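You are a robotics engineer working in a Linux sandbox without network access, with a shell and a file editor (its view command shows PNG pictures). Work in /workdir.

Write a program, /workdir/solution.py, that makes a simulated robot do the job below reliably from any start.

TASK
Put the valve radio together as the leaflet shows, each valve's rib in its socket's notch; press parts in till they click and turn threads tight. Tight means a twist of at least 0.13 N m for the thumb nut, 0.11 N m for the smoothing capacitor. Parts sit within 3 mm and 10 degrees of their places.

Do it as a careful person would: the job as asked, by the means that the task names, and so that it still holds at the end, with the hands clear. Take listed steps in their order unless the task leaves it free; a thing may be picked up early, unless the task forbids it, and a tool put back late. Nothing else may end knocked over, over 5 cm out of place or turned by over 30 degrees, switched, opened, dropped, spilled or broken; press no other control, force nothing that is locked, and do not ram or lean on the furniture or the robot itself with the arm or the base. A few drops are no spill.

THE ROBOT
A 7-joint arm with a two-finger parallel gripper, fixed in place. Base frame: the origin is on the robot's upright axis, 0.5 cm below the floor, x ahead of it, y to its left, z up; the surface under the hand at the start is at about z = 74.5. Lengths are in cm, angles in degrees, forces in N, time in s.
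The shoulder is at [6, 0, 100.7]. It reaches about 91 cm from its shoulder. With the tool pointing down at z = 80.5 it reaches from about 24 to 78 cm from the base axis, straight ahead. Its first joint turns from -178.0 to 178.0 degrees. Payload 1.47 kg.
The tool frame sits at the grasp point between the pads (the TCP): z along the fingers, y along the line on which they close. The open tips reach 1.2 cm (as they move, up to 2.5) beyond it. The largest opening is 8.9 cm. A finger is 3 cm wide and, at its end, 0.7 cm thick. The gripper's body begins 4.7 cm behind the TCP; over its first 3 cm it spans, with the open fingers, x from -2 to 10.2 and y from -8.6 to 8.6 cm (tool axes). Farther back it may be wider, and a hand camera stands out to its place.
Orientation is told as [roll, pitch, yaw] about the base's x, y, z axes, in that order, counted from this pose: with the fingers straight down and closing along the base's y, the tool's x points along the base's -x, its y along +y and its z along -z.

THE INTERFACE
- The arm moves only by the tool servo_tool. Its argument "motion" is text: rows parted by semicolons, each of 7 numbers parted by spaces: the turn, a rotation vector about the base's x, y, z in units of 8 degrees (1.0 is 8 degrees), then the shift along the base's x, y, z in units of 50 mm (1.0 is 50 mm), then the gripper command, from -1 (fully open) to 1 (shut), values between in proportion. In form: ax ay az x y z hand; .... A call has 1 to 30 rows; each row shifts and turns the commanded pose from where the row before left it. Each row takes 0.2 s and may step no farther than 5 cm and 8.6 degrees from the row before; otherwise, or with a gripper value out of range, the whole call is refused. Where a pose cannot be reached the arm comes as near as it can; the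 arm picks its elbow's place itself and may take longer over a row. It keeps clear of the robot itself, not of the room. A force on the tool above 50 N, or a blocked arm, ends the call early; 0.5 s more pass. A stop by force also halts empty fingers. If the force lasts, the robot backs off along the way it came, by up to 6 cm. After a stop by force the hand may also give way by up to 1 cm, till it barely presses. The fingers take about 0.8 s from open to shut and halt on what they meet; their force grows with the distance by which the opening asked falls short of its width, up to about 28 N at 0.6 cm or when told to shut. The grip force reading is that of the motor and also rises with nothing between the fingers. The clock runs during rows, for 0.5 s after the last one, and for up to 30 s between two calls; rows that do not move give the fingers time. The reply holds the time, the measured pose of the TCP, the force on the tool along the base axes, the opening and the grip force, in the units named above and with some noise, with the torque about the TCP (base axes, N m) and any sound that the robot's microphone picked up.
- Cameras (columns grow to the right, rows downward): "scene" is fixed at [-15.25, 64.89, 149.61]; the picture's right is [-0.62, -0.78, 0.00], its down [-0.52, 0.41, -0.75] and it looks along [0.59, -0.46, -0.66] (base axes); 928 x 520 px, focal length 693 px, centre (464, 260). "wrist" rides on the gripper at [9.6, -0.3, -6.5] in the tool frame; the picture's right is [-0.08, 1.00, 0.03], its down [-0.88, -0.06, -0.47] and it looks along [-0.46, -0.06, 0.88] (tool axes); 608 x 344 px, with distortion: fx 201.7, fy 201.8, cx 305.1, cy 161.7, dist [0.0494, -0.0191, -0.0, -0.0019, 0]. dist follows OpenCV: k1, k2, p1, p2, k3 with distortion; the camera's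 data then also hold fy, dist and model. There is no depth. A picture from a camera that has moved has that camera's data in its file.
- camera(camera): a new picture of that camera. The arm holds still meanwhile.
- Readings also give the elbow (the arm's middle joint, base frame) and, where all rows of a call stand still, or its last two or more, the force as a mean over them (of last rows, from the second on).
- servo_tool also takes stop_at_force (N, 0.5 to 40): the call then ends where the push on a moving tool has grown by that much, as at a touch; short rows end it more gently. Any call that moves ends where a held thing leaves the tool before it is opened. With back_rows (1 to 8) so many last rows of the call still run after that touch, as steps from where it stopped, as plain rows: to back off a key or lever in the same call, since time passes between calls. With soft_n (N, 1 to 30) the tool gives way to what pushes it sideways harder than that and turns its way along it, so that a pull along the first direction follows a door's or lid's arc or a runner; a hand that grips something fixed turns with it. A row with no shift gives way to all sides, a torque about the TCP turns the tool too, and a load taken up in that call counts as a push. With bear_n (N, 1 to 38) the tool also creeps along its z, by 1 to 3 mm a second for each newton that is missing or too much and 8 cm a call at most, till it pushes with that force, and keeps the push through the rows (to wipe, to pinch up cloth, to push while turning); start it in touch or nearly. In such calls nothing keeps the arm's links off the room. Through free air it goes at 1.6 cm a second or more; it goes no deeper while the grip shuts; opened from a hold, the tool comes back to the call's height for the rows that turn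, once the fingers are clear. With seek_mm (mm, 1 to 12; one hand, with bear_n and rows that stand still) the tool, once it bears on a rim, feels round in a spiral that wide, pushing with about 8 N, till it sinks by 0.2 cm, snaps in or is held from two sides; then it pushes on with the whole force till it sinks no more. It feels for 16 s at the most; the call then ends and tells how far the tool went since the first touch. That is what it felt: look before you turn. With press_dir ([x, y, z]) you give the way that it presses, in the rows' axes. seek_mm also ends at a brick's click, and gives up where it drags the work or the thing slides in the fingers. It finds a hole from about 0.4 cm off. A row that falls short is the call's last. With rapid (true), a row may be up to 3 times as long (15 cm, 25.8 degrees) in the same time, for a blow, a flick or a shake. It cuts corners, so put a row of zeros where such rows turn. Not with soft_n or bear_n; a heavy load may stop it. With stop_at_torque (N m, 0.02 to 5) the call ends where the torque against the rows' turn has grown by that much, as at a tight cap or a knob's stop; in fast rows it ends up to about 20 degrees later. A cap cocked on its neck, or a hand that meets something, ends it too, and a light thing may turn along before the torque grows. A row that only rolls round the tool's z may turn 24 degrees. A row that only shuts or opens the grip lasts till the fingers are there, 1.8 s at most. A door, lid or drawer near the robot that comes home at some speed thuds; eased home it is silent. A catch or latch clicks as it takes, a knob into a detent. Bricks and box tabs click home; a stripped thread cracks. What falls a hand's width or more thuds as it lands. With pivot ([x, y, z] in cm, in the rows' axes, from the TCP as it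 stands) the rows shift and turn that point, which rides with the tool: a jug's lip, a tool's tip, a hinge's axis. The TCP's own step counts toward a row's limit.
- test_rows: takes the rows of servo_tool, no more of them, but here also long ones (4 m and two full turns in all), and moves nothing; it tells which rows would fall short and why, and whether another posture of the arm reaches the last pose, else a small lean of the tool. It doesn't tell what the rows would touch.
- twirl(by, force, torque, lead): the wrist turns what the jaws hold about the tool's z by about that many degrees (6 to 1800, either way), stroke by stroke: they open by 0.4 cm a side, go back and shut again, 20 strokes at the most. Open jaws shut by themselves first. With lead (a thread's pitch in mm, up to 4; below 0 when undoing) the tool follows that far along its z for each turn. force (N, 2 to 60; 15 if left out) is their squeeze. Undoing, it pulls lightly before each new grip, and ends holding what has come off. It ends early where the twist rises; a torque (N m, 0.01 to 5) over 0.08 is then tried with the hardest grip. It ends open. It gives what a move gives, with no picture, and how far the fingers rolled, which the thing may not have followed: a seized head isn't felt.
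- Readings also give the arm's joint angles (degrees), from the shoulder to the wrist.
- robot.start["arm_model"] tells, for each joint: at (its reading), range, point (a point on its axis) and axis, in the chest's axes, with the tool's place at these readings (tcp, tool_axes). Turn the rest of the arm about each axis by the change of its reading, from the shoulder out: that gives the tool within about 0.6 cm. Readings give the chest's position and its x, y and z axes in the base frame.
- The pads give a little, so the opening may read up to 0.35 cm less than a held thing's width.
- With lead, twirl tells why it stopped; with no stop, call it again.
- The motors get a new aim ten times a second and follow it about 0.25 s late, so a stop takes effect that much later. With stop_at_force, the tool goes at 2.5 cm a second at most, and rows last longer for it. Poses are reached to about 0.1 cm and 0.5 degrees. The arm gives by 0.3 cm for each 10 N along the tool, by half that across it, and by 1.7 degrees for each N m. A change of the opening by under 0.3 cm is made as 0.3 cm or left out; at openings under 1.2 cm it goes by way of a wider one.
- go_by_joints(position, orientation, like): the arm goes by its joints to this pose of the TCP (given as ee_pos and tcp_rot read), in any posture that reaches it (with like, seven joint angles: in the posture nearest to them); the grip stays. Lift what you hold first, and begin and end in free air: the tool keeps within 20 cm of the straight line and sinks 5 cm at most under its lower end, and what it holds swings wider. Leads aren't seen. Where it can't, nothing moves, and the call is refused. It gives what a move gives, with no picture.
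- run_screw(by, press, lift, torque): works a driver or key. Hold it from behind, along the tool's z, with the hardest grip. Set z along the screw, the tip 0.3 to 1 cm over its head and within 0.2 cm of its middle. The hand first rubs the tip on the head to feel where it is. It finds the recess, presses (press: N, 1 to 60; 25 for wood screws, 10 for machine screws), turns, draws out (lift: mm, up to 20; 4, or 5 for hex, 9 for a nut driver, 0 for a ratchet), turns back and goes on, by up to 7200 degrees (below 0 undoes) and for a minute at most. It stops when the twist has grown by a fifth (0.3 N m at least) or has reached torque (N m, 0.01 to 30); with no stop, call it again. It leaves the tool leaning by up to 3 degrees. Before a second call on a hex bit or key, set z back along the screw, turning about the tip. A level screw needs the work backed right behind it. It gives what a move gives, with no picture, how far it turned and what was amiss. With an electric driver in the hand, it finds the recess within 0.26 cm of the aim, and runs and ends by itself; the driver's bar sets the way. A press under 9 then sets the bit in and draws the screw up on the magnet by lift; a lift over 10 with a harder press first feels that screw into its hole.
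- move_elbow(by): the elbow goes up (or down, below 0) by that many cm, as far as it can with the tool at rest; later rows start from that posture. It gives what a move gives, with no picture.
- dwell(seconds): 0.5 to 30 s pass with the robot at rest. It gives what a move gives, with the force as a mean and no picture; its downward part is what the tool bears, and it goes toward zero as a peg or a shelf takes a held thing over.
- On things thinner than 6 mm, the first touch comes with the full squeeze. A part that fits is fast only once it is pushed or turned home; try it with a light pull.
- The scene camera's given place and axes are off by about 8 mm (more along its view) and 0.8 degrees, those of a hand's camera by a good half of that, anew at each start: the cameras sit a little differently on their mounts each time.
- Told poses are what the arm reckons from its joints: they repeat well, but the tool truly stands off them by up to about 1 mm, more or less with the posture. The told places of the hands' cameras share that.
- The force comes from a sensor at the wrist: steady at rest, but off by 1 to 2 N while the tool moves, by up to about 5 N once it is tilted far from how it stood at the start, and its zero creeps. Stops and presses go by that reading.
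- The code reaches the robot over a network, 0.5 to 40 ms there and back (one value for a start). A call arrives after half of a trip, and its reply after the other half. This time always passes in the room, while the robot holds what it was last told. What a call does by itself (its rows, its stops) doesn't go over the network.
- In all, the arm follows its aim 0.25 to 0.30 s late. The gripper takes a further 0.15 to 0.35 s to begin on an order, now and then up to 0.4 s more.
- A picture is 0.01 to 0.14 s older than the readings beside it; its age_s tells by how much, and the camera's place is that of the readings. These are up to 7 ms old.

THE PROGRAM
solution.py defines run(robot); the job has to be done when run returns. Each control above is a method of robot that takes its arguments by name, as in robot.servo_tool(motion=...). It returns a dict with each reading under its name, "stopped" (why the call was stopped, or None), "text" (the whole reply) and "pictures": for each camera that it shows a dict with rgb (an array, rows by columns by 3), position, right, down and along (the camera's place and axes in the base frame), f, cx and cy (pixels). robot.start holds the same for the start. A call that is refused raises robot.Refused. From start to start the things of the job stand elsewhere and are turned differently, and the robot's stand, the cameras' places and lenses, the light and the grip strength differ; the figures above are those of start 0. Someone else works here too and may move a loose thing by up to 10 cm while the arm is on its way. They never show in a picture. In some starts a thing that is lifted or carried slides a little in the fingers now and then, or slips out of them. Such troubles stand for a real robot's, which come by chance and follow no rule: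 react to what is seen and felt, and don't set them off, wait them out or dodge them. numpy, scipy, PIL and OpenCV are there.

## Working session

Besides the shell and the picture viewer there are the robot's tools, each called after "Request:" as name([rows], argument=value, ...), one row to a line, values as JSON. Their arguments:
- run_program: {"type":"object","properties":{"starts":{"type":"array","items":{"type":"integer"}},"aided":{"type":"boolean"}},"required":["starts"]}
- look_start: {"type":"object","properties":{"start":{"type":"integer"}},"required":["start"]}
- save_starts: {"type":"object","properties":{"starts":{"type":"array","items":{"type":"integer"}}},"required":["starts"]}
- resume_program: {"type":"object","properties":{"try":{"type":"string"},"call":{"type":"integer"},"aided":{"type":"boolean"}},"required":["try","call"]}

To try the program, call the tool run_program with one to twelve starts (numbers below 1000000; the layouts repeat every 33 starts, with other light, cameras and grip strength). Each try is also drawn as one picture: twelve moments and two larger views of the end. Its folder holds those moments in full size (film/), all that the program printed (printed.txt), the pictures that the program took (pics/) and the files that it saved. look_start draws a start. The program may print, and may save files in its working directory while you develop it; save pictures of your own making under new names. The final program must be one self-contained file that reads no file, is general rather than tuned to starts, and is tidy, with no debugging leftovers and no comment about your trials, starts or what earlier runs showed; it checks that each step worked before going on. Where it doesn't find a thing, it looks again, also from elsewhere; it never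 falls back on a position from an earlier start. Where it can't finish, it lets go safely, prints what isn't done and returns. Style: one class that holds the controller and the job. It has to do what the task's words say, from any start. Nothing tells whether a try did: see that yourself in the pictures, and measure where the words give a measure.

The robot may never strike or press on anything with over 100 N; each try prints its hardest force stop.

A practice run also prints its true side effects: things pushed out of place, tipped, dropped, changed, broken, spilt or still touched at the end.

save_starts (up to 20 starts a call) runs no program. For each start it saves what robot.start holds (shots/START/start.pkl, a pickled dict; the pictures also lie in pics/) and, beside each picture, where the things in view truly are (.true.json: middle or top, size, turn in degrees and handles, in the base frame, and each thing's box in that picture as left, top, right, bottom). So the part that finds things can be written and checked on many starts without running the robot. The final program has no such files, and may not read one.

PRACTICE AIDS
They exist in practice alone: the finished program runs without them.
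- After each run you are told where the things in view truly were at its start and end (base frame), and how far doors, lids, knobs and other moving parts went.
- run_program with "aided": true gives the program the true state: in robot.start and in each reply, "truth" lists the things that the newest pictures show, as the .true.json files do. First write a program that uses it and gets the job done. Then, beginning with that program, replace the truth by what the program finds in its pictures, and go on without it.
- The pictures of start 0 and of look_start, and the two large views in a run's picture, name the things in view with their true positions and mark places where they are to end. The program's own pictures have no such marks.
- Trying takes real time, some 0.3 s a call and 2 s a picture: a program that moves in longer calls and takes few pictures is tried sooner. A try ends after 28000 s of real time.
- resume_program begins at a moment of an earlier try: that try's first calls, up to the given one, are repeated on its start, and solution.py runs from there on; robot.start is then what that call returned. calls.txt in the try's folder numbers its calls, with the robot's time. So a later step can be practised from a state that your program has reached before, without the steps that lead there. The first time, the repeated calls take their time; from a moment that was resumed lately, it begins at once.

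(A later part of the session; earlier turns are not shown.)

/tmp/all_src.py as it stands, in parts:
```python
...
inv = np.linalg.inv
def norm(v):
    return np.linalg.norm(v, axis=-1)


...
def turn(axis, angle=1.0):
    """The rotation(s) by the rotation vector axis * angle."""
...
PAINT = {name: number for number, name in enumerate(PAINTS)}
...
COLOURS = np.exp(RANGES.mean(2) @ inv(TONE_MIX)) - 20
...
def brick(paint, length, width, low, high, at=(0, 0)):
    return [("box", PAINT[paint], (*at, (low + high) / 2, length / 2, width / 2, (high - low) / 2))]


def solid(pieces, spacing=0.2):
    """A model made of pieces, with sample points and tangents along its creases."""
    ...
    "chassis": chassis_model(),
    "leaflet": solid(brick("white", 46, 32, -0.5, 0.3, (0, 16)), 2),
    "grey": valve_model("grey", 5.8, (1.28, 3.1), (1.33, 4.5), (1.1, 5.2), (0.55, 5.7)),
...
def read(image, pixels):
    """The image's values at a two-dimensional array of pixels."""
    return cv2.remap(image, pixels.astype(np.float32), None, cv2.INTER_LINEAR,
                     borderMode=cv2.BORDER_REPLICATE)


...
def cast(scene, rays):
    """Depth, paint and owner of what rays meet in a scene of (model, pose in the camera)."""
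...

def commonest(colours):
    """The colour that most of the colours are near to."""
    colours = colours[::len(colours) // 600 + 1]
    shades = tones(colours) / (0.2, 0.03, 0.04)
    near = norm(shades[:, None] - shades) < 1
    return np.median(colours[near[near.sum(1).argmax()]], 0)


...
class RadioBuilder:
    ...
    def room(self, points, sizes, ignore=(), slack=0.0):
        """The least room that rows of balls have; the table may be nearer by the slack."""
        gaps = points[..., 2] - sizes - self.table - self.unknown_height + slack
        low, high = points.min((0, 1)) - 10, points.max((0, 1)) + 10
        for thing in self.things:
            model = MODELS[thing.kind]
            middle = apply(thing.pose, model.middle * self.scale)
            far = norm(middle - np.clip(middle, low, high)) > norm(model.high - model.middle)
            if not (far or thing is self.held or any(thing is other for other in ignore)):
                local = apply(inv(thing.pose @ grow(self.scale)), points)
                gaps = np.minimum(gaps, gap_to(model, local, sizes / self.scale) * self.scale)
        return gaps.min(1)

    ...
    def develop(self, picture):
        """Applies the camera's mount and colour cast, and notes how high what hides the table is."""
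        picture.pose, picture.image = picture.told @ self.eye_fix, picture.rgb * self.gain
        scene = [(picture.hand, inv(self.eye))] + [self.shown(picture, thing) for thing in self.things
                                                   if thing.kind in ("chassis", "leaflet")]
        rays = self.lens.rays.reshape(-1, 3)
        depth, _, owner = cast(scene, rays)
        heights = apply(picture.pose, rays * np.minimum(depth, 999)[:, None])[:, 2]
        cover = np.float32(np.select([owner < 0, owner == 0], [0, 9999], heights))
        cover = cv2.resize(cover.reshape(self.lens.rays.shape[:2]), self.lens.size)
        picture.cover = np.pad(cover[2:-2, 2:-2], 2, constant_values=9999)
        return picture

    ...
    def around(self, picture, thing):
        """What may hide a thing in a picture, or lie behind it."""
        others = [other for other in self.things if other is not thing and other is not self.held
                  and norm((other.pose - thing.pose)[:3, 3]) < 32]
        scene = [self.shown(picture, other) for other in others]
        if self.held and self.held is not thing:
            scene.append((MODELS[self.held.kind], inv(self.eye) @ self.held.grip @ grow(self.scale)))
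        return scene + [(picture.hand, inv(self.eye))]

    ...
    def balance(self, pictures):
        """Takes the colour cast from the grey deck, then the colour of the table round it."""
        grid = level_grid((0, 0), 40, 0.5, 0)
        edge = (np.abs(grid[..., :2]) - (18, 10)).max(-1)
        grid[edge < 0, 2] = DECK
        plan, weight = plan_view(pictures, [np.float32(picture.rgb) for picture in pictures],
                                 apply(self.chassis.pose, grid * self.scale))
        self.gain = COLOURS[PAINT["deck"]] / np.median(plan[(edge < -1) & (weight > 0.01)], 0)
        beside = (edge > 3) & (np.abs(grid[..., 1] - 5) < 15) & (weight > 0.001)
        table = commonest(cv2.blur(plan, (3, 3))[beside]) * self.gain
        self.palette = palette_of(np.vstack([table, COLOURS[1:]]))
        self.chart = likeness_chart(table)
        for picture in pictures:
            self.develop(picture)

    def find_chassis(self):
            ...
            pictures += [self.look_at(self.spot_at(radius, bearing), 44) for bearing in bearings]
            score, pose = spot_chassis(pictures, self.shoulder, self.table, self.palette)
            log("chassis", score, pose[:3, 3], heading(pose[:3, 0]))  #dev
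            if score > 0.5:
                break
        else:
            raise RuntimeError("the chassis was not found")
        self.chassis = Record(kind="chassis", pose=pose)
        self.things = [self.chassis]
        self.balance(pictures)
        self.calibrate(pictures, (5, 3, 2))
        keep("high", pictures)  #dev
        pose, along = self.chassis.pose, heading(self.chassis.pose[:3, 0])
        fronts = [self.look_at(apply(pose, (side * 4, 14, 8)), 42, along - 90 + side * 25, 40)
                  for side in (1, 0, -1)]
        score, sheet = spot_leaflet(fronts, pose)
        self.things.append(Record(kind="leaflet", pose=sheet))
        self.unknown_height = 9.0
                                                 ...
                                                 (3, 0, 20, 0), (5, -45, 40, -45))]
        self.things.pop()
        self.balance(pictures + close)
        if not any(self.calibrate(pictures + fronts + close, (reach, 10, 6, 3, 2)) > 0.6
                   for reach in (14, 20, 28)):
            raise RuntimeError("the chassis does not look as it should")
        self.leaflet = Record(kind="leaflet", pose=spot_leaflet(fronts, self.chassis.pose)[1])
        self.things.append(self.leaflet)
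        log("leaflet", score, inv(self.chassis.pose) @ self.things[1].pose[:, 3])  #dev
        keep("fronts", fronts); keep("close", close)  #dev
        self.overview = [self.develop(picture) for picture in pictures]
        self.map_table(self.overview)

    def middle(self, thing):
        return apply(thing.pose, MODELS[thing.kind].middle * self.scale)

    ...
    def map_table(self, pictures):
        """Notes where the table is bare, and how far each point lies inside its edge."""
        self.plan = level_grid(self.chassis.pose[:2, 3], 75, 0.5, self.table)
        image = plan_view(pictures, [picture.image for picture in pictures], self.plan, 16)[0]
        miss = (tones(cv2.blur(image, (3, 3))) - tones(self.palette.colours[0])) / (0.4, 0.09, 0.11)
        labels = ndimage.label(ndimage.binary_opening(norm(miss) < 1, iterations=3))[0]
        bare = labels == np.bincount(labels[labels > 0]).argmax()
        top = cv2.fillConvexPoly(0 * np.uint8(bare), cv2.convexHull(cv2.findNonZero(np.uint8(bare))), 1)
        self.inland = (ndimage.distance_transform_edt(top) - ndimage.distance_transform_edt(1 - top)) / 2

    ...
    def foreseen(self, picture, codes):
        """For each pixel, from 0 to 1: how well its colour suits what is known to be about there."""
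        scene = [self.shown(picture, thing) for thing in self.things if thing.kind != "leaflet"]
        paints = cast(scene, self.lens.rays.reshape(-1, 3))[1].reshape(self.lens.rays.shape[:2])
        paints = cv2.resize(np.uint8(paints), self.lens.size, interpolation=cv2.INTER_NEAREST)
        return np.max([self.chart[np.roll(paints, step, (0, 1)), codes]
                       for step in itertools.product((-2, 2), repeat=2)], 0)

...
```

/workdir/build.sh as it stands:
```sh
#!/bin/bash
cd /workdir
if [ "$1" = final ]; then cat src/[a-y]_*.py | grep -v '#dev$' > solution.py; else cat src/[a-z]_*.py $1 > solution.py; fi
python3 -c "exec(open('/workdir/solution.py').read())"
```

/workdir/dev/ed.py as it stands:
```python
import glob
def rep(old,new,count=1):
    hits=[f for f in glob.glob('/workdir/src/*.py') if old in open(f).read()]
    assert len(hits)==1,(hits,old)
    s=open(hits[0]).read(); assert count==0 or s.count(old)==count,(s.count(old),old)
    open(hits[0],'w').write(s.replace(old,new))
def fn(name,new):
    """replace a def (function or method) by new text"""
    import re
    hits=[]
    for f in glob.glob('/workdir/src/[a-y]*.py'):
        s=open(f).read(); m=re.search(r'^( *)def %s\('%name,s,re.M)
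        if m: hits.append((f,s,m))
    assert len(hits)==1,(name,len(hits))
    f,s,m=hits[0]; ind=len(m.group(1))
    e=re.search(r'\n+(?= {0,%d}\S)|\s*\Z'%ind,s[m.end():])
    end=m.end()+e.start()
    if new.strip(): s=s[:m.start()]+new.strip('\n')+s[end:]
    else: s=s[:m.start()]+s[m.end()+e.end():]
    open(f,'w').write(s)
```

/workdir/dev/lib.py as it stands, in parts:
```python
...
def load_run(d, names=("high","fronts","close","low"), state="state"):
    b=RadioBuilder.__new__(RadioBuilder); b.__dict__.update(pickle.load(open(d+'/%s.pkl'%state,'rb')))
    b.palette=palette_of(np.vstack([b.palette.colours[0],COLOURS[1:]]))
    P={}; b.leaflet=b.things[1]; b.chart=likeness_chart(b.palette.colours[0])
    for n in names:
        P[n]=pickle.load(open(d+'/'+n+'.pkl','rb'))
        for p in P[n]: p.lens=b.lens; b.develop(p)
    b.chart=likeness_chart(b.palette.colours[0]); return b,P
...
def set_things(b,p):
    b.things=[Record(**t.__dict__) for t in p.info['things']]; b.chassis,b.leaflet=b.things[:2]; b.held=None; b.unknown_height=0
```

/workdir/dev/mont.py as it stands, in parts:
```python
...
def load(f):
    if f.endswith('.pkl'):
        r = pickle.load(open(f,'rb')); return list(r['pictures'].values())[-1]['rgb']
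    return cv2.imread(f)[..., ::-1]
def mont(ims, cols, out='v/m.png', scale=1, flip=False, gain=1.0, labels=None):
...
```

View /workdir/v/m.png

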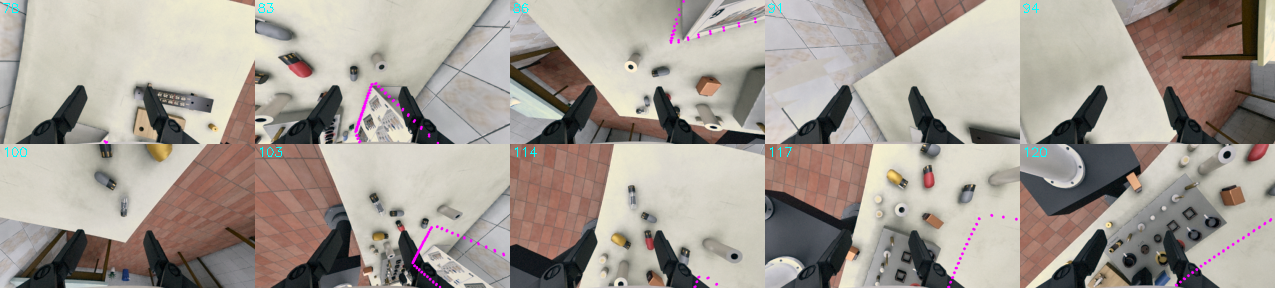

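```bash
cd /workdir && cat > /tmp/e3.py <<'E'
exec(open('/workdir/dev/ed.py').read())
rep('''    "leaflet": solid(brick("white", 46, 32, -0.5, 0.3, (0, 16)), 2),''',
'''    "leaflet": solid(brick("white", 50, 8, -3, 0.3, (0, 4))
                     + brick("white", 55, 31, -3, 0.6, (0, 23.5)), 2),
    "wall": solid(brick("white", 300, 20, 0, 150, (0, 58)), 50),''')
rep('''        self.things = [self.chassis]
''','''        walls = [Record(kind="wall", pose=pose @ turn(Z, angle)) for angle in (-15, 15)]
        self.things = [self.chassis] + walls
''')
rep('''for thing in self.things if thing.kind != "leaflet"]''','''for thing in self.things
                 if thing.kind not in ("leaflet", "wall")]''')
rep('''                  and norm((other.pose - thing.pose)[:3, 3]) < 32]''','''                  and norm(self.middle(other) - thing.pose[:3, 3]) < 40]''')
rep('''        picture.pose, picture.image = picture.told @ self.eye_fix, picture.rgb * self.gain
''','''        picture.pose = picture.told @ self.eye_fix
        picture.image = true_colours(picture.rgb, self.gain)
''')
rep('''def commonest(colours):''','''def true_colours(rgb, gain):
    """The colours without their cast. A channel that is burnt out counts as the brightest."""
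    colours = (np.float32(rgb) + 20) * gain - 20
    burnt = np.clip((np.float32(rgb) - 245) / 8, 0, 1)
    return colours + burnt * (colours.max(-1, keepdims=True) - colours)


def commonest(colours):''')
rep('''        self.gain = COLOURS[PAINT["deck"]] / np.median(plan[(edge < -1) & (weight > 0.01)], 0)
''','''        deck = np.median(plan[(edge < -1) & (weight > 0.01)], 0)
        self.gain = (COLOURS[PAINT["deck"]] + 20) / (deck + 20)
''')
rep('''commonest(cv2.blur(plan, (3, 3))[beside]) * self.gain''','''commonest(true_colours(cv2.blur(plan, (3, 3))[beside], self.gain))''')
rep('/ (0.4, 0.09, 0.11)','/ (0.6, 0.09, 0.12)')
rep('inv(self.chassis.pose) @ self.things[1].pose[:, 3]','inv(self.chassis.pose) @ self.leaflet.pose[:, 3]')
E
python3 /tmp/e3.py; sed -i "s/P={}; b.leaflet=b.things\[1\];/P={}; b.leaflet=[t for t in b.things if t.kind=='leaflet'][0];/; s/b.chassis,b.leaflet=b.things\[:2\];/b.chassis=b.things[0]; b.leaflet=[t for t in b.things if t.kind=='leaflet'][0];/" dev/lib.py; ls shots | wc -l; cat dev/dry.py
```

```text
37
# planning only: dry.py runs-pattern seeds
import os; os.environ['OMP_NUM_THREADS']=os.environ['OPENBLAS_NUM_THREADS']='1'
exec(open('/workdir/dev/lib.py').read()); cv2.setNumThreads(1); OUT=[]; log=lambda *a:OUT.append(a)
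class Dry(RadioBuilder):
    def put(s,pose,joints):
        s.state=dict(s.state,**{'ee_pos':pose[:3,3],'tcp_rot':Rotation.from_matrix((pose@DOWN)[:3,:3]).as_euler('xyz',degrees=True),'joint angles':inverse(s.arm,pose[None],joints)[0][0]}); s.aim=pose
    def glide(s,*g,step=0): pass
    def swing(s,a,b): pass
    def travel(s,goal,joints): RadioBuilder.travel(s,goal,joints); s.put(goal,joints)
    def stay(s,*a,**k): pass
    def snap(s): return 1
    def locate(s,kind):
        p=s.loose(kind)[0]; v=s.close_views(p)
        if len(v)<2: s.notes.append('%s views %d'%(kind,len(v)))
        return p
    def read_dial(s,d): d.pose=d.pose@turn(Z,180*s.dice.integers(2))
    def find_rib(s,v): v.pose=v.pose@turn(Z,360*s.dice.random()); return True
    def take(s,part,plan):
        s.open_to(plan.width+1.4); s.travel(plan.take.pose@shift(-3.5*Z),plan.take.joints); s.put(shift(3*Z)@plan.take.pose,plan.take.joints)
        s.held,part.grip,part.width=part,inv(plan.grip),plan.width; s.count+=1; s.back=plan.take
    def put_down(s,part,plan,height=7):
        s.travel(shift(height*Z)@plan.leave.pose,plan.leave.joints); part.pose=plan.goal; s.open_to(plan.width+1); s.put(plan.leave.pose@shift(-4.5*Z),plan.leave.joints)
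        if part.kind=='plug' and abs(lean(part.pose[:3,2])-34)<5: pass
def one(job):
    run,seed=job; b=load_run('runs/'+run,(),os.path.basename(sorted(glob.glob('runs/%s/s0*.pkl'%run))[0])[:-4])[0]; b.__class__=Dry
    b.dice=np.random.default_rng(seed); b.notes=[]; b.failures=[]; b.felt_offset=0; b.count=0; b.chassis=b.things[0]; b.bound_for=b.tool
    for t in b.things[2:]*bool(seed):
        if t.kind not in LARGE and not any(b.over(k,b.middle(t)) for k in b.loose('block')):
            for _ in range(9):
                pose=turned(t.pose,Z,360*b.dice.random(),b.middle(t))
                if seed>=10: pose=shift(np.r_[b.dice.uniform(-6,6,2),0])@pose
                pts=apply(pose,MODELS[t.kind].points[::9]*b.scale)
                if b.room(pts[None],0.,[t],99)[0]>1 and b.from_edge(pts).min()>1 and norm((pts.mean(0)-b.shoulder)[:2])<85: t.pose=pose; break
    for kind,place in STEPS:
        if not b.loose(kind): continue
        b.failures=[]
        for b.setbacks in range(5):
            c=b.count
            try:
                part,plan=b.make_ready(kind,place); b.take(part,plan); b.put_down(part,plan,HANDLING[kind].entry+2.5); part.seat=inv(b.chassis.pose)@plan.goal; b.open_to(0)
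                if b.count-c>3: b.notes.append('%s x%d'%(kind,b.count-c))
                break
            except RuntimeError as e:
                if b.held: b.held=None; b.put(b.back.pose@shift(-4.5*Z),b.back.joints)
                b.failures.append(b.bound_for); err=str(e)[9:22]; b.look_at(b.middle(b.chassis),30)
        else:
            p=b.loose(kind)[0]; err='FAIL '+err+str(np.round(apply(inv(b.chassis.pose),b.middle(p))))+' r%.0f t%.0f'%(norm((b.middle(p)-b.shoulder)[:2]),lean(p.pose[:3,2]))
            pickle.dump({k:v for k,v in b.__dict__.items() if k!='chart'},open('/tmp/dry_%s_%d_%s.pkl'%(run[9:],seed,kind),'wb')); b.forget(p)
        if b.setbacks: b.notes.append('%s %d %s'%(kind,b.setbacks,err))
    if b.notes: print(run[9:],seed,b.count,b.notes,flush=True)
if __name__=='__main__':
    from multiprocessing import Pool
    J=[(r,int(s)) for s in sys.argv[2].split(',') for r in runs(*sys.argv[1].split(',')) if glob.glob('runs/%s/s0*.pkl'%r)]
    with Pool(2) as p: p.map(one,J,1)
    print(len(J),'jobs')
```

Request:
save_starts(starts=[100,101,102,103,104,105,106,107,108,109,110,111,112,113,114,115,116,117,118,119])

```text
shots/100: start.pkl, pics/000_scene.true.json, pics/000_wrist.true.json
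shots/101: start.pkl, pics/000_scene.true.json, pics/000_wrist.true.json
shots/102: start.pkl, pics/000_scene.true.json, pics/000_wrist.true.json
shots/103: start.pkl, pics/000_scene.true.json, pics/000_wrist.true.json
shots/104: start.pkl, pics/000_scene.true.json, pics/000_wrist.true.json
shots/105: start.pkl, pics/000_scene.true.json, pics/000_wrist.true.json
shots/106: start.pkl, pics/000_scene.true.json, pics/000_wrist.true.json
shots/107: start.pkl, pics/000_scene.true.json, pics/000_wrist.true.json
shots/108: start.pkl, pics/000_scene.true.json, pics/000_wrist.true.json
shots/109: start.pkl, pics/000_scene.true.json, pics/000_wrist.true.json
shots/110: start.pkl, pics/000_scene.true.json, pics/000_wrist.true.json
shots/111: start.pkl, pics/000_scene.true.json, pics/000_wrist.true.json
shots/112: start.pkl, pics/000_scene.true.json, pics/000_wrist.true.json
shots/113: start.pkl, pics/000_scene.true.json, pics/000_wrist.true.json
shots/114: start.pkl, pics/000_scene.true.json, pics/000_wrist.true.json
shots/115: start.pkl, pics/000_scene.true.json, pics/000_wrist.true.json
shots/116: start.pkl, pics/000_scene.true.json, pics/000_wrist.true.json
shots/117: start.pkl, pics/000_scene.true.json, pics/000_wrist.true.json
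shots/118: start.pkl, pics/000_scene.true.json, pics/000_wrist.true.json
shots/119: start.pkl, pics/000_scene.true.json, pics/000_wrist.true.json
```

Request:
save_starts(starts=[120,121,122,123,124,125,126,127,128,129,130,131,132,133,134,135,136,137,138,139])

```text
shots/120: start.pkl, pics/000_scene.true.json, pics/000_wrist.true.json
shots/121: start.pkl, pics/000_scene.true.json, pics/000_wrist.true.json
shots/122: start.pkl, pics/000_scene.true.json, pics/000_wrist.true.json
shots/123: start.pkl, pics/000_scene.true.json, pics/000_wrist.true.json
shots/124: start.pkl, pics/000_scene.true.json, pics/000_wrist.true.json
shots/125: start.pkl, pics/000_scene.true.json, pics/000_wrist.true.json
shots/126: start.pkl, pics/000_scene.true.json, pics/000_wrist.true.json
shots/127: start.pkl, pics/000_scene.true.json, pics/000_wrist.true.json
shots/128: start.pkl, pics/000_scene.true.json, pics/000_wrist.true.json
shots/129: start.pkl, pics/000_scene.true.json, pics/000_wrist.true.json
shots/130: start.pkl, pics/000_scene.true.json, pics/000_wrist.true.json
shots/131: start.pkl, pics/000_scene.true.json, pics/000_wrist.true.json
shots/132: start.pkl, pics/000_scene.true.json, pics/000_wrist.true.json
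shots/133: start.pkl, pics/000_scene.true.json, pics/000_wrist.true.json
shots/134: start.pkl, pics/000_scene.true.json, pics/000_wrist.true.json
shots/135: start.pkl, pics/000_scene.true.json, pics/000_wrist.true.json
shots/136: start.pkl, pics/000_scene.true.json, pics/000_wrist.true.json
shots/137: start.pkl, pics/000_scene.true.json, pics/000_wrist.true.json
shots/138: start.pkl, pics/000_scene.true.json, pics/000_wrist.true.json
shots/139: start.pkl, pics/000_scene.true.json, pics/000_wrist.true.json
```

Request:
save_starts(starts=[140,141,142,143,144,145,146,147,148,149,150,151,152,153,154,155,156,157,158,159])

```text
shots/140: start.pkl, pics/000_scene.true.json, pics/000_wrist.true.json
shots/141: start.pkl, pics/000_scene.true.json, pics/000_wrist.true.json
shots/142: start.pkl, pics/000_scene.true.json, pics/000_wrist.true.json
shots/143: start.pkl, pics/000_scene.true.json, pics/000_wrist.true.json
shots/144: start.pkl, pics/000_scene.true.json, pics/000_wrist.true.json
shots/145: start.pkl, pics/000_scene.true.json, pics/000_wrist.true.json
shots/146: start.pkl, pics/000_scene.true.json, pics/000_wrist.true.json
shots/147: start.pkl, pics/000_scene.true.json, pics/000_wrist.true.json
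shots/148: start.pkl, pics/000_scene.true.json, pics/000_wrist.true.json
shots/149: start.pkl, pics/000_scene.true.json, pics/000_wrist.true.json
shots/150: start.pkl, pics/000_scene.true.json, pics/000_wrist.true.json
shots/151: start.pkl, pics/000_scene.true.json, pics/000_wrist.true.json
shots/152: start.pkl, pics/000_scene.true.json, pics/000_wrist.true.json
shots/153: start.pkl, pics/000_scene.true.json, pics/000_wrist.true.json
shots/154: start.pkl, pics/000_scene.true.json, pics/000_wrist.true.json
shots/155: start.pkl, pics/000_scene.true.json, pics/000_wrist.true.json
shots/156: start.pkl, pics/000_scene.true.json, pics/000_wrist.true.json
shots/157: start.pkl, pics/000_scene.true.json, pics/000_wrist.true.json
shots/158: start.pkl, pics/000_scene.true.json, pics/000_wrist.true.json
shots/159: start.pkl, pics/000_scene.true.json, pics/000_wrist.true.json
```

Request:
save_starts(starts=[160,161,162,163,164,165,166,167,168,169,170,171,172,173,174,175,176,177,178,179])

```text
shots/160: start.pkl, pics/000_scene.true.json, pics/000_wrist.true.json
shots/161: start.pkl, pics/000_scene.true.json, pics/000_wrist.true.json
shots/162: start.pkl, pics/000_scene.true.json, pics/000_wrist.true.json
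shots/163: start.pkl, pics/000_scene.true.json, pics/000_wrist.true.json
shots/164: start.pkl, pics/000_scene.true.json, pics/000_wrist.true.json
shots/165: start.pkl, pics/000_scene.true.json, pics/000_wrist.true.json
shots/166: start.pkl, pics/000_scene.true.json, pics/000_wrist.true.json
shots/167: start.pkl, pics/000_scene.true.json, pics/000_wrist.true.json
shots/168: start.pkl, pics/000_scene.true.json, pics/000_wrist.true.json
shots/169: start.pkl, pics/000_scene.true.json, pics/000_wrist.true.json
shots/170: start.pkl, pics/000_scene.true.json, pics/000_wrist.true.json
shots/171: start.pkl, pics/000_scene.true.json, pics/000_wrist.true.json
shots/172: start.pkl, pics/000_scene.true.json, pics/000_wrist.true.json
shots/173: start.pkl, pics/000_scene.true.json, pics/000_wrist.true.json
shots/174: start.pkl, pics/000_scene.true.json, pics/000_wrist.true.json
shots/175: start.pkl, pics/000_scene.true.json, pics/000_wrist.true.json
shots/176: start.pkl, pics/000_scene.true.json, pics/000_wrist.true.json
shots/177: start.pkl, pics/000_scene.true.json, pics/000_wrist.true.json
shots/178: start.pkl, pics/000_scene.true.json, pics/000_wrist.true.json
shots/179: start.pkl, pics/000_scene.true.json, pics/000_wrist.true.json
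```

Request:
save_starts(starts=[180,181,182,183,184,185,186,187,188,189,190,191,192,193,194,195,196,197,198,199])

```text
shots/180: start.pkl, pics/000_scene.true.json, pics/000_wrist.true.json
shots/181: start.pkl, pics/000_scene.true.json, pics/000_wrist.true.json
shots/182: start.pkl, pics/000_scene.true.json, pics/000_wrist.true.json
shots/183: start.pkl, pics/000_scene.true.json, pics/000_wrist.true.json
shots/184: start.pkl, pics/000_scene.true.json, pics/000_wrist.true.json
shots/185: start.pkl, pics/000_scene.true.json, pics/000_wrist.true.json
shots/186: start.pkl, pics/000_scene.true.json, pics/000_wrist.true.json
shots/187: start.pkl, pics/000_scene.true.json, pics/000_wrist.true.json
shots/188: start.pkl, pics/000_scene.true.json, pics/000_wrist.true.json
shots/189: start.pkl, pics/000_scene.true.json, pics/000_wrist.true.json
shots/190: start.pkl, pics/000_scene.true.json, pics/000_wrist.true.json
shots/191: start.pkl, pics/000_scene.true.json, pics/000_wrist.true.json
shots/192: start.pkl, pics/000_scene.true.json, pics/000_wrist.true.json
shots/193: start.pkl, pics/000_scene.true.json, pics/000_wrist.true.json
shots/194: start.pkl, pics/000_scene.true.json, pics/000_wrist.true.json
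shots/195: start.pkl, pics/000_scene.true.json, pics/000_wrist.true.json
shots/196: start.pkl, pics/000_scene.true.json, pics/000_wrist.true.json
shots/197: start.pkl, pics/000_scene.true.json, pics/000_wrist.true.json
shots/198: start.pkl, pics/000_scene.true.json, pics/000_wrist.true.json
shots/199: start.pkl, pics/000_scene.true.json, pics/000_wrist.true.json
```

```bash
cd /workdir && cat > /tmp/a.py <<'E'
exec(open('/workdir/dev/lib.py').read())
ims=[];L=[]
for s in range(100,200):
    ims.append(pickle.load(open('shots/%d/start.pkl'%s,'rb'))['pictures']['wrist']['rgb']); L.append(str(s))
mont(ims,10,scale=0.21,labels=L)
E
rm -f v/m.png; python3 /tmp/a.py
```

```text
(no output)
```

View /workdir/v/m.png

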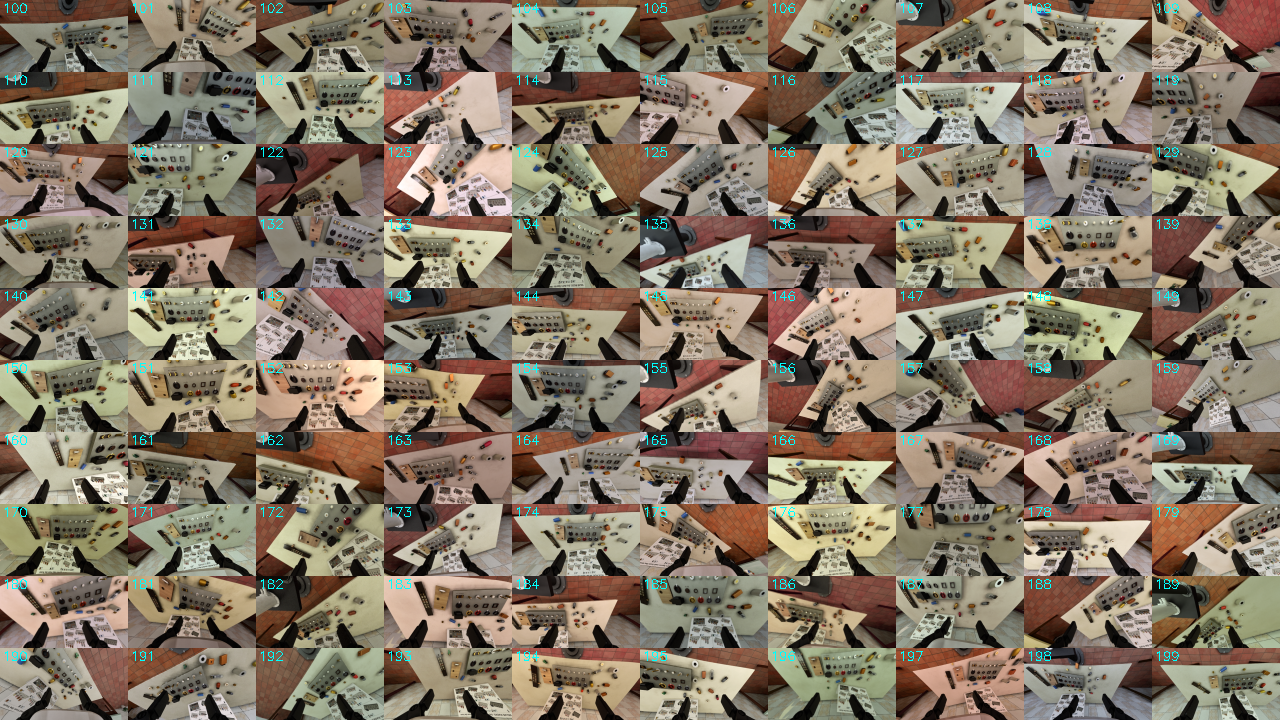

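```bash
cd /workdir && ./build.sh && wc -l src/*.py solution.py && cat src/a_geometry.py src/b_models.py
```

```text
    96 src/a_geometry.py
   233 src/b_models.py
   201 src/c_vision.py
   169 src/d_find.py
   122 src/e_arm.py
   317 src/f_motion.py
    80 src/g_survey.py
   173 src/h_parts.py
   366 src/i_handle.py
   270 src/y_job.py
    55 src/z_dev.py
  2082 solution.py
  4164 total
"""Assembles the valve radio in the order of its leaflet.

Things are found by matching simple solid models to the hand camera's pictures.
A part that lies on its side is stood up first, then taken from above and mounted.
Lengths are in cm, angles in degrees, poses are 4 x 4 matrices in the base frame.
"""
import collections
import functools
import itertools
from types import SimpleNamespace as Record

import cv2
import numpy as np
from scipy import ndimage
from scipy.spatial.transform import Rotation

# ---------------------------------------------------------------- geometry

X, Y, Z = np.eye(3)
DOWN = np.diag([-1.0, 1.0, -1.0, 1.0])
inv = np.linalg.inv


def norm(v):
    return np.linalg.norm(v, axis=-1)


def unit(v):
    v = np.asarray(v, float)
    return v / np.maximum(norm(v), 1e-12)[..., None]


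def wrap(angle):
    return (angle + 180) % 360 - 180


def heading(v):
    return np.degrees(np.arctan2(v[..., 1], v[..., 0]))


def lean(v):
    """The angle between a unit vector and the upright."""
    return np.degrees(np.arccos(np.clip(v[..., 2], -1, 1)))


def shift(v):
    v = np.asarray(v, float)
    pose = np.tile(np.eye(4), v.shape[:-1] + (1, 1))
    pose[..., :3, 3] = v
    return pose


def turn(axis, angle=1.0):
    """The rotation(s) by the rotation vector axis * angle."""
    vec = np.asarray(axis, float) * np.asarray(angle, float)[..., None]
    pose = shift(0 * vec)
    matrices = Rotation.from_rotvec(vec.reshape(-1, 3), degrees=True).as_matrix()
    pose[..., :3, :3] = matrices.reshape(vec.shape + (3,))
    return pose


def grow(scale):
    return np.diag([scale, scale, scale, 1.0])


def apply(pose, points):
    return np.asarray(points) @ pose[:3, :3].T + pose[:3, 3]


def distance(a, b):
    return norm((a - b)[..., :3, 3])


def turn_between(a, b):
    """The rotation vector(s), in base axes, from pose a to pose b."""
    change = b[..., :3, :3] @ np.swapaxes(a[..., :3, :3], -1, -2)
    return Rotation.from_matrix(change).as_rotvec(degrees=True)


def turned(pose, axis, angle=1.0, about=None):
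    """The pose turned round a base axis through a point (its own origin by default)."""
    about = pose[..., :3, 3] if about is None else np.asarray(about)
    return shift(about) @ turn(axis, angle) @ shift(-about) @ pose


def blend(a, b, share):
    share = np.asarray(share, float)
    way = (b[..., :3, 3] - a[..., :3, 3]) * share[..., None]
    return shift(way) @ turned(a, turn_between(a, b), share)


def combos(*choices):
    """All combinations of the choices, as one array per choice."""
    return np.array(list(itertools.product(*choices)), float).T


# ---------------------------------------------------------------- models of the kit

# A colour's tones are logarithms: of its brightness, of red to green, and of yellow to blue.
TONE_MIX = np.float32([[1 / 3, 1, 0.5], [1 / 3, -1, 0.5], [1 / 3, 0, -1]])
# The range of each material's tones under white light. "mixed" marks what has no telling colour.
PAINTS = {
    "table": ((4.85, 5.55), (-0.03, 0.03), (-0.04, 0.04)),
    "deck": ((4.54, 5.34), (-0.04, 0.04), (-0.06, 0.06)),
    "black": ((3.00, 4.35), (-0.12, 0.30), (-0.25, 0.60)),
    "brown": ((3.10, 4.45), (-0.08, 0.40), (-0.20, 0.55)),
    "white": ((5.10, 5.70), (-0.06, 0.06), (-0.15, 0.07)),
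    "slate": ((4.50, 5.20), (-0.08, 0.04), (-0.20, 0.00)),
    "grey": ((4.10, 5.10), (-0.10, 0.06), (-0.22, 0.03)),
    "red": ((3.65, 5.05), (0.50, 1.80), (0.05, 1.50)),
    "gold": ((4.00, 5.35), (0.03, 0.40), (0.42, 2.10)),
    "brass": ((4.00, 5.60), (-0.02, 0.38), (0.30, 1.90)),
    "gilt": ((4.00, 5.90), (-0.06, 0.38), (0.16, 1.70)),
    "bore": ((3.00, 4.60), (-0.10, 0.60), (-0.10, 1.40)),
    "copper": ((3.85, 5.45), (0.22, 0.85), (0.33, 2.10)),
    "blue": ((3.75, 5.40), (-1.00, -0.06), (-1.50, -0.22)),
    "green": ((3.50, 5.10), (-1.00, -0.10), (-0.15, 0.55)),
    "cream": ((5.05, 5.70), (-0.04, 0.09), (-0.03, 0.24)),
    "steel": ((4.75, 5.70), (-0.05, 0.05), (-0.15, 0.07)),
    "glass": ((4.50, 5.40), (-0.05, 0.05), (-0.08, 0.08)),
    "anode": ((4.10, 4.90), (-0.06, 0.06), (-0.12, 0.08)),
    "shade": ((3.00, 4.75), (-0.10, 0.12), (-0.20, 0.20)),
    "wood": ((4.55, 5.35), (0.05, 0.32), (0.17, 0.58)),
    "mixed": ((3.00, 5.60), (-1.00, 1.00), (-1.00, 1.00)),
}
PAINT = {name: number for number, name in enumerate(PAINTS)}
PALE = ("table", "white", "cream", "steel", "anode", "mixed")
RANGES = np.float32(list(PAINTS.values()))
COLOURS = np.exp(RANGES.mean(2) @ inv(TONE_MIX)) - 20


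def lathe(paint, *profile, at=(0, 0)):
    """A surface of revolution through points (radius, height)."""
    return [("cone", PAINT[paint], (*at, *a, *b)) for a, b in zip(profile, profile[1:])]


def rod(paint, radius, low, high, at=(0, 0)):
    return lathe(paint, (0, low), (radius, low), (radius, high), (0, high), at=at)


def spot(paint, radius, height, at=(0, 0)):
    return lathe(paint, (radius, height + 0.015), (0, height + 0.015), at=at)


def brick(paint, length, width, low, high, at=(0, 0)):
    return [("box", PAINT[paint], (*at, (low + high) / 2, length / 2, width / 2, (high - low) / 2))]


def solid(pieces, spacing=0.2):
    """A model made of pieces, with sample points and tangents along its creases."""
    model = Record(spacing=spacing)
    for form in ("cone", "box"):
        chosen = [piece for piece in pieces if piece[0] == form]
        setattr(model, form, np.array([piece[2] for piece in chosen], float).reshape(-1, 6))
        setattr(model, form + "_paint", np.array([piece[1] for piece in chosen], int))
    points, tangents = [], []
    rims = np.concatenate([model.cone[:, :4], model.cone[:, [0, 1, 4, 5]]])
    for x, y, radius, z in np.unique(rims[rims[:, 2] > 0], axis=0):
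        spin = turn(Z, np.linspace(0, 360, int(6.3 * radius / spacing) + 4, endpoint=False))
        points.append(spin[:, :3, 0] * radius + (x, y, z))
        tangents.append(spin[:, :3, 1])
    for box, axis, u, v in itertools.product(model.box, range(3), (-1, 1), (-1, 1)):
        along = np.linspace(-1, 1, int(2 * box[3 + axis] / spacing) + 2)[1:-1]
        corner = np.roll(np.c_[along, 0 * along + u, 0 * along + v], axis, 1)
        points.append(box[:3] + corner * box[3:])
        tangents.append(0 * corner + np.eye(3)[axis])
    model.points, model.tangents = np.concatenate(points), np.concatenate(tangents)
    model.low, model.high = model.points.min(0), model.points.max(0)
    model.middle = (model.low + model.high) / 2
    model.cone[model.cone[:, 3] == model.cone[:, 5], 5] += 0.005
    return model


DECK = 4.0
SOCKETS = [("grey", (-14.6, 6.8)), ("grey", (-8.2, 6.8)), ("red", (-1.8, 6.8)),
           ("gold", (4.6, 6.8)), ("clear", (13.4, 0.0))]
FRAMES = [(-11.4, 0.5), (-5.0, 0.5)]
BOSS, SELECTOR, FUSE_CLIP = (1.4, 0.5), (7.0, 0.5), (13.5, -6.6)
POSTS = [(-15.6, -6.2), (7.6, -6.2)]
SPINDLES = [(-10.8, -6.2), (2.8, -6.2)]
LAMPS = [(-6.2, -6.2), (-1.8, -6.2)]
TRANSFORMER, DIAL = (13.8, 6.8), (-4.0, -6.2)
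BLOCK_TOP, REST_TOP = 1.5, 1.27
BLOCK_HOLES = {"capacitor": (6.0, 2.2), "plug": (-0.2, -2.2)}


def chassis_model():
    pieces = brick("deck", 36, 20, 0, DECK)
    pieces += brick("black", 5.96, 3.34, DECK, 9.37, TRANSFORMER)
    pieces += brick("black", 3.4, 5.15, 5.05, 8.35, TRANSFORMER)
    for kind, (x, y) in SOCKETS:
        pieces += spot({"grey": "slate", "clear": "black"}.get(kind, kind), 2.4, DECK, (x, y))
        pieces += lathe("brown", (1.68, DECK), (1.68, 5.16), (1.33, 5.1), (1.3, DECK), at=(x, y))
        pieces += brick("white", 0.47, 1.42, DECK, DECK + 0.03, (x, y - 2.39))
    for x, y in FRAMES:
        for side in (-1.275, 1.275):
            pieces += brick("brown", 3, 0.45, DECK, 4.82, (x, y + side))
            pieces += brick("brown", 0.45, 3, DECK, 4.82, (x + side, y))
    pieces += lathe("brown", (1.3, DECK), (1.3, 4.97), (0.84, 4.9), (0.85, DECK), at=BOSS)
    pieces += rod("brown", 1.38, DECK, 4.9, SELECTOR)
    pieces += brick("brown", 4.8, 1.8, DECK, 4.33, FUSE_CLIP)
    for side in (-1, 1):
        x, y = FUSE_CLIP
        pieces += brick("brass", 0.6, 1.2, 4.33, 4.8, (x + 1.38 * side, y))
        pieces += brick("brass", 0.22, 0.8, 4.33, 5.23, (x + 2.09 * side, y))
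        for end in (-1.38, 1.38):
            pieces += brick("brass", 0.6, 0.26, 4.33, 5.25, (x + end, y + 0.71 * side))
    for post, spindle, lamp in zip(POSTS, SPINDLES, LAMPS):
        pieces += rod("brass", 0.585, DECK, 7.4, post) + rod("steel", 0.23, 7.4, 8.8, post)
        pieces += rod("steel", 1.1, DECK, 5.4, spindle) + rod("brass", 0.3, 5.4, 9.3, spindle)
        pieces += rod("brass", 0.59, DECK, 5, lamp) + rod("white", 0.63, 5.1, 6.15, lamp)
    return solid(pieces, 0.55)


def valve_model(paint, length, *bulb):
    pieces = rod("black", 1.2, 0, 2.2) + lathe(paint, (1.2, 2.2), *bulb, (0.02, length))
    if paint == "glass":
        pieces += spot("anode", 1.19, 2.2) + rod("mixed", 0.45, 2.2, 3.6)
        pieces += rod("anode", 0.76, 3.6, 6.3) + rod("mixed", 1.05, 6.3, 6.4)
    return solid(pieces)


def block_model():
    pieces = brick("wood", 17, 9.6, 0, BLOCK_TOP)
    pieces += spot("brown", 0.87, BLOCK_TOP, BLOCK_HOLES["capacitor"])
    pieces += spot("brown", 1.0, BLOCK_TOP, BLOCK_HOLES["plug"])
    for side in (-1.2, 1.2):
        pieces += brick("wood", 3.0, 0.6, BLOCK_TOP, 1.95, (-6.5, side))
    return solid(pieces, 0.4)


def dial_model():
    pieces = brick("brown", 26, 4.8, 0, 0.5) + brick("mixed", 12, 3.8, 0.4, 0.51)
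    for x, _ in POSTS + SPINDLES:
        pieces += spot("black", 0.36, 0.5, (x - DIAL[0], 0))
    return solid(pieces, 0.4)


MODELS = {
    "block": block_model(),
    "dial": dial_model(),
    "rest": solid(brick("wood", 15.8, 1.2, 0, 0.3) + brick("wood", 1.2, 6, 0, REST_TOP, (-8.5, 0))
                  + brick("wood", 1.2, 6, 0, REST_TOP, (8.5, 0)), 0.4),
    "chassis": chassis_model(),
    "leaflet": solid(brick("white", 50, 8, -3, 0.3, (0, 4))
                     + brick("white", 55, 31, -3, 0.6, (0, 23.5)), 2),
    "wall": solid(brick("white", 300, 20, 0, 150, (0, 58)), 50),
    "grey": valve_model("grey", 5.8, (1.28, 3.1), (1.33, 4.5), (1.1, 5.2), (0.55, 5.7)),
    "red": valve_model("red", 6.8, (1.46, 3.1), (1.5, 5.5), (1.09, 6.43), (0.45, 6.77)),
    "gold": valve_model("gold", 7.6, (1.6, 3.27), (1.65, 6.3), (1.29, 7.15), (0.5, 7.55)),
    "clear": valve_model("glass", 8.6, (1.7, 4.2), (1.8, 5.6), (1.25, 7.8), (0.8, 8.4)),
    "rib": solid(rod("black", 1.2, 0, 2.2) + brick("white", 0.4, 0.4, 0.02, 2.18, (0, -1.39))
                 + lathe("mixed", (1.2, 2.2), (1.65, 3.3), (1.65, 6), (0, 6)), 0.12),
    "shield": solid(rod("steel", 1.88, 0, 6.6) + spot("black", 0.89, 6.6)
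                    + spot("shade", 1.7, -0.04)),
    "can": solid(brick("brown", 2, 2, 0, 0.8) + brick("copper", 2.94, 2.7, 0.82, 6.03)
                 + brick("copper", 2.7, 2.94, 0.82, 6.03) + spot("anode", 0.36, 6.03)),
    "capacitor": solid(rod("steel", 0.8, 0, 0.9) + spot("steel", 1.2, 6.7)
                       + lathe("blue", (0, 0.9), (1.4, 0.9), (1.4, 6.5), (1.2, 6.7))),
    "plug": solid(rod("brass", 0.19, 0, 0.85, (-0.75, 0)) + rod("brass", 0.19, 0, 0.85, (0.75, 0))
                  + rod("green", 1.3, 0.85, 1.75) + brick("green", 2.15, 1.12, 1.75, 3.2), 0.15),
    "fuse": solid(rod("steel", 0.5, -1.85, -1) + lathe("white", (0.48, -1), (0.48, 1))
                  + rod("steel", 0.5, 1, 1.85), 0.15),
    "nut": solid(rod("gilt", 0.98, 0, 1.2) + spot("bore", 0.23, 1.2) + spot("bore", 0.23, -0.04),
                 0.12),
    "knob": solid(lathe("cream", (0, 0), (1.4, 0), (1.4, 1.6), (1.15, 1.9), (0, 1.9))
                  + spot("gilt", 0.7, 1.9) + spot("bore", 0.33, -0.04), 0.15),
}
VALVES = ("grey", "red", "gold", "clear")
# The leaflet's steps: a part's kind, and its place on the chassis.
STEPS = ([(kind, (*at, DECK)) for kind, at in SOCKETS]
         + [("shield", (*at, DECK)) for kind, at in SOCKETS if kind == "grey"]
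         + [("can", (*at, 4.06)) for at in FRAMES]
         + [("capacitor", (*BOSS, 4.1)), ("fuse", (*FUSE_CLIP, 5.3)), ("plug", (*SELECTOR, 4.15))]
         + [("dial", (*DIAL, 7.4))] + [("nut", (*at, 7.9)) for at in POSTS]
         + [("knob", (*at, 8.1)) for at in SPINDLES])
KIT = ["block"] + [kind for kind, _ in STEPS]
LARGE = ("block", "dial", "rest")
# The ways in which a part can rest, other than upright: its tilt and its roll about its own axis.
LYING = {"grey": [(89, 0)], "red": [(87, 0)], "gold": [(89, 0)], "clear": [(84, 0)],
         "can": [(90, 0)], "capacitor": [(90, 0), (180, 0)], "fuse": [(90, 0)],
         "plug": [(95, 0), (95, 45), (95, 90), (95, 135), (117, 0), (34, 0)]}
FALLEN = {"shield": [(90, 0), (180, 0)], "knob": [(90, 0), (180, 0)], "nut": [(90, 0)],
          "can": [(180, 0)]}
LEAST_GRADE = {"fuse": 0.2, "clear": 0.28, "knob": 0.28}
# How each part is handled: its width between the pads, the height on it of a grip from the side,
# the height of the finger tips in a grip from above, how deep it goes into its seat, how much of
# that may be left for pressing or turning, and the least turn after which it fits its seat again.
Form = collections.namedtuple("Form", "width side tips entry firm repeat")
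HANDLING = {
    "grey": Form(2.65, 3.9, 3.0, 1.16, 0.6, 360),
    "red": Form(3.0, 4.5, 3.6, 1.16, 0.6, 360),
    "gold": Form(3.3, 5.0, 4.3, 1.16, 0.6, 360),
    "clear": Form(3.6, 5.2, 4.6, 1.16, 0.6, 360),
    "shield": Form(3.77, 5.0, 4.4, 5.8, 0.6, 20),
    "can": Form(3.0, 4.4, 4.0, 0.76, 0.36, 90),
    "capacitor": Form(2.8, 5.0, 4.7, 0.87, 0.75, 20),
    "fuse": Form(3.7, 0.0, -0.05, 0.6, 0.8, 180),
    "plug": Form(2.6, 1.3, 1.95, 0.75, 0.45, 180),
    "dial": Form(4.8, 0.25, -0.3, 1.9, 0.6, 360),
    "nut": Form(1.87, 0.7, 0.25, 0.9, 0.65, 20),
    "knob": Form(2.8, 1.0, 0.4, 1.2, 0.65, 20),
}
CLICKING = (*VALVES, "can", "fuse", "plug", "knob")
# From ample to scant: how much wider than a part the fingers open, and the room left round them.
MARGINS = [(1.4, 0.4), (1.0, 0.25), (0.7, 0.1), (0.6, -0.1), (0.6, -0.35)]
TIGHT = {"nut": 0.13, "capacitor": 0.11}


def resting(kind, tilt=0, roll=0):
    """A part's pose at rest, with its middle over the origin."""
    model, pose = MODELS[kind], turn(X, tilt) @ turn(Z, roll)
    return shift([*-apply(pose, model.middle)[:2], -apply(pose, model.points)[:, 2].min()]) @ pose



def stances(kind, ground, fallen):
    """The poses in which a part may be found on a ground, each with its odds."""
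    usual = [(0, 0)] * (kind != "fuse") + LYING.get(kind, [])
    for tilt, roll in usual + FALLEN.get(kind, []) * fallen:
        lifts = [0.0]
        if kind == "dial":
            lifts = [0.0, REST_TOP, 3.5] if fallen else [REST_TOP]
        elif ground == "wood":
            lifts = [0.4 * (kind == "fuse") - 0.85 * (tilt == 0 and kind in BLOCK_HOLES)]
        for lift in lifts:
            yield shift(lift * Z) @ resting(kind, tilt, roll), 1 if (tilt, roll) in usual else 0.8
```

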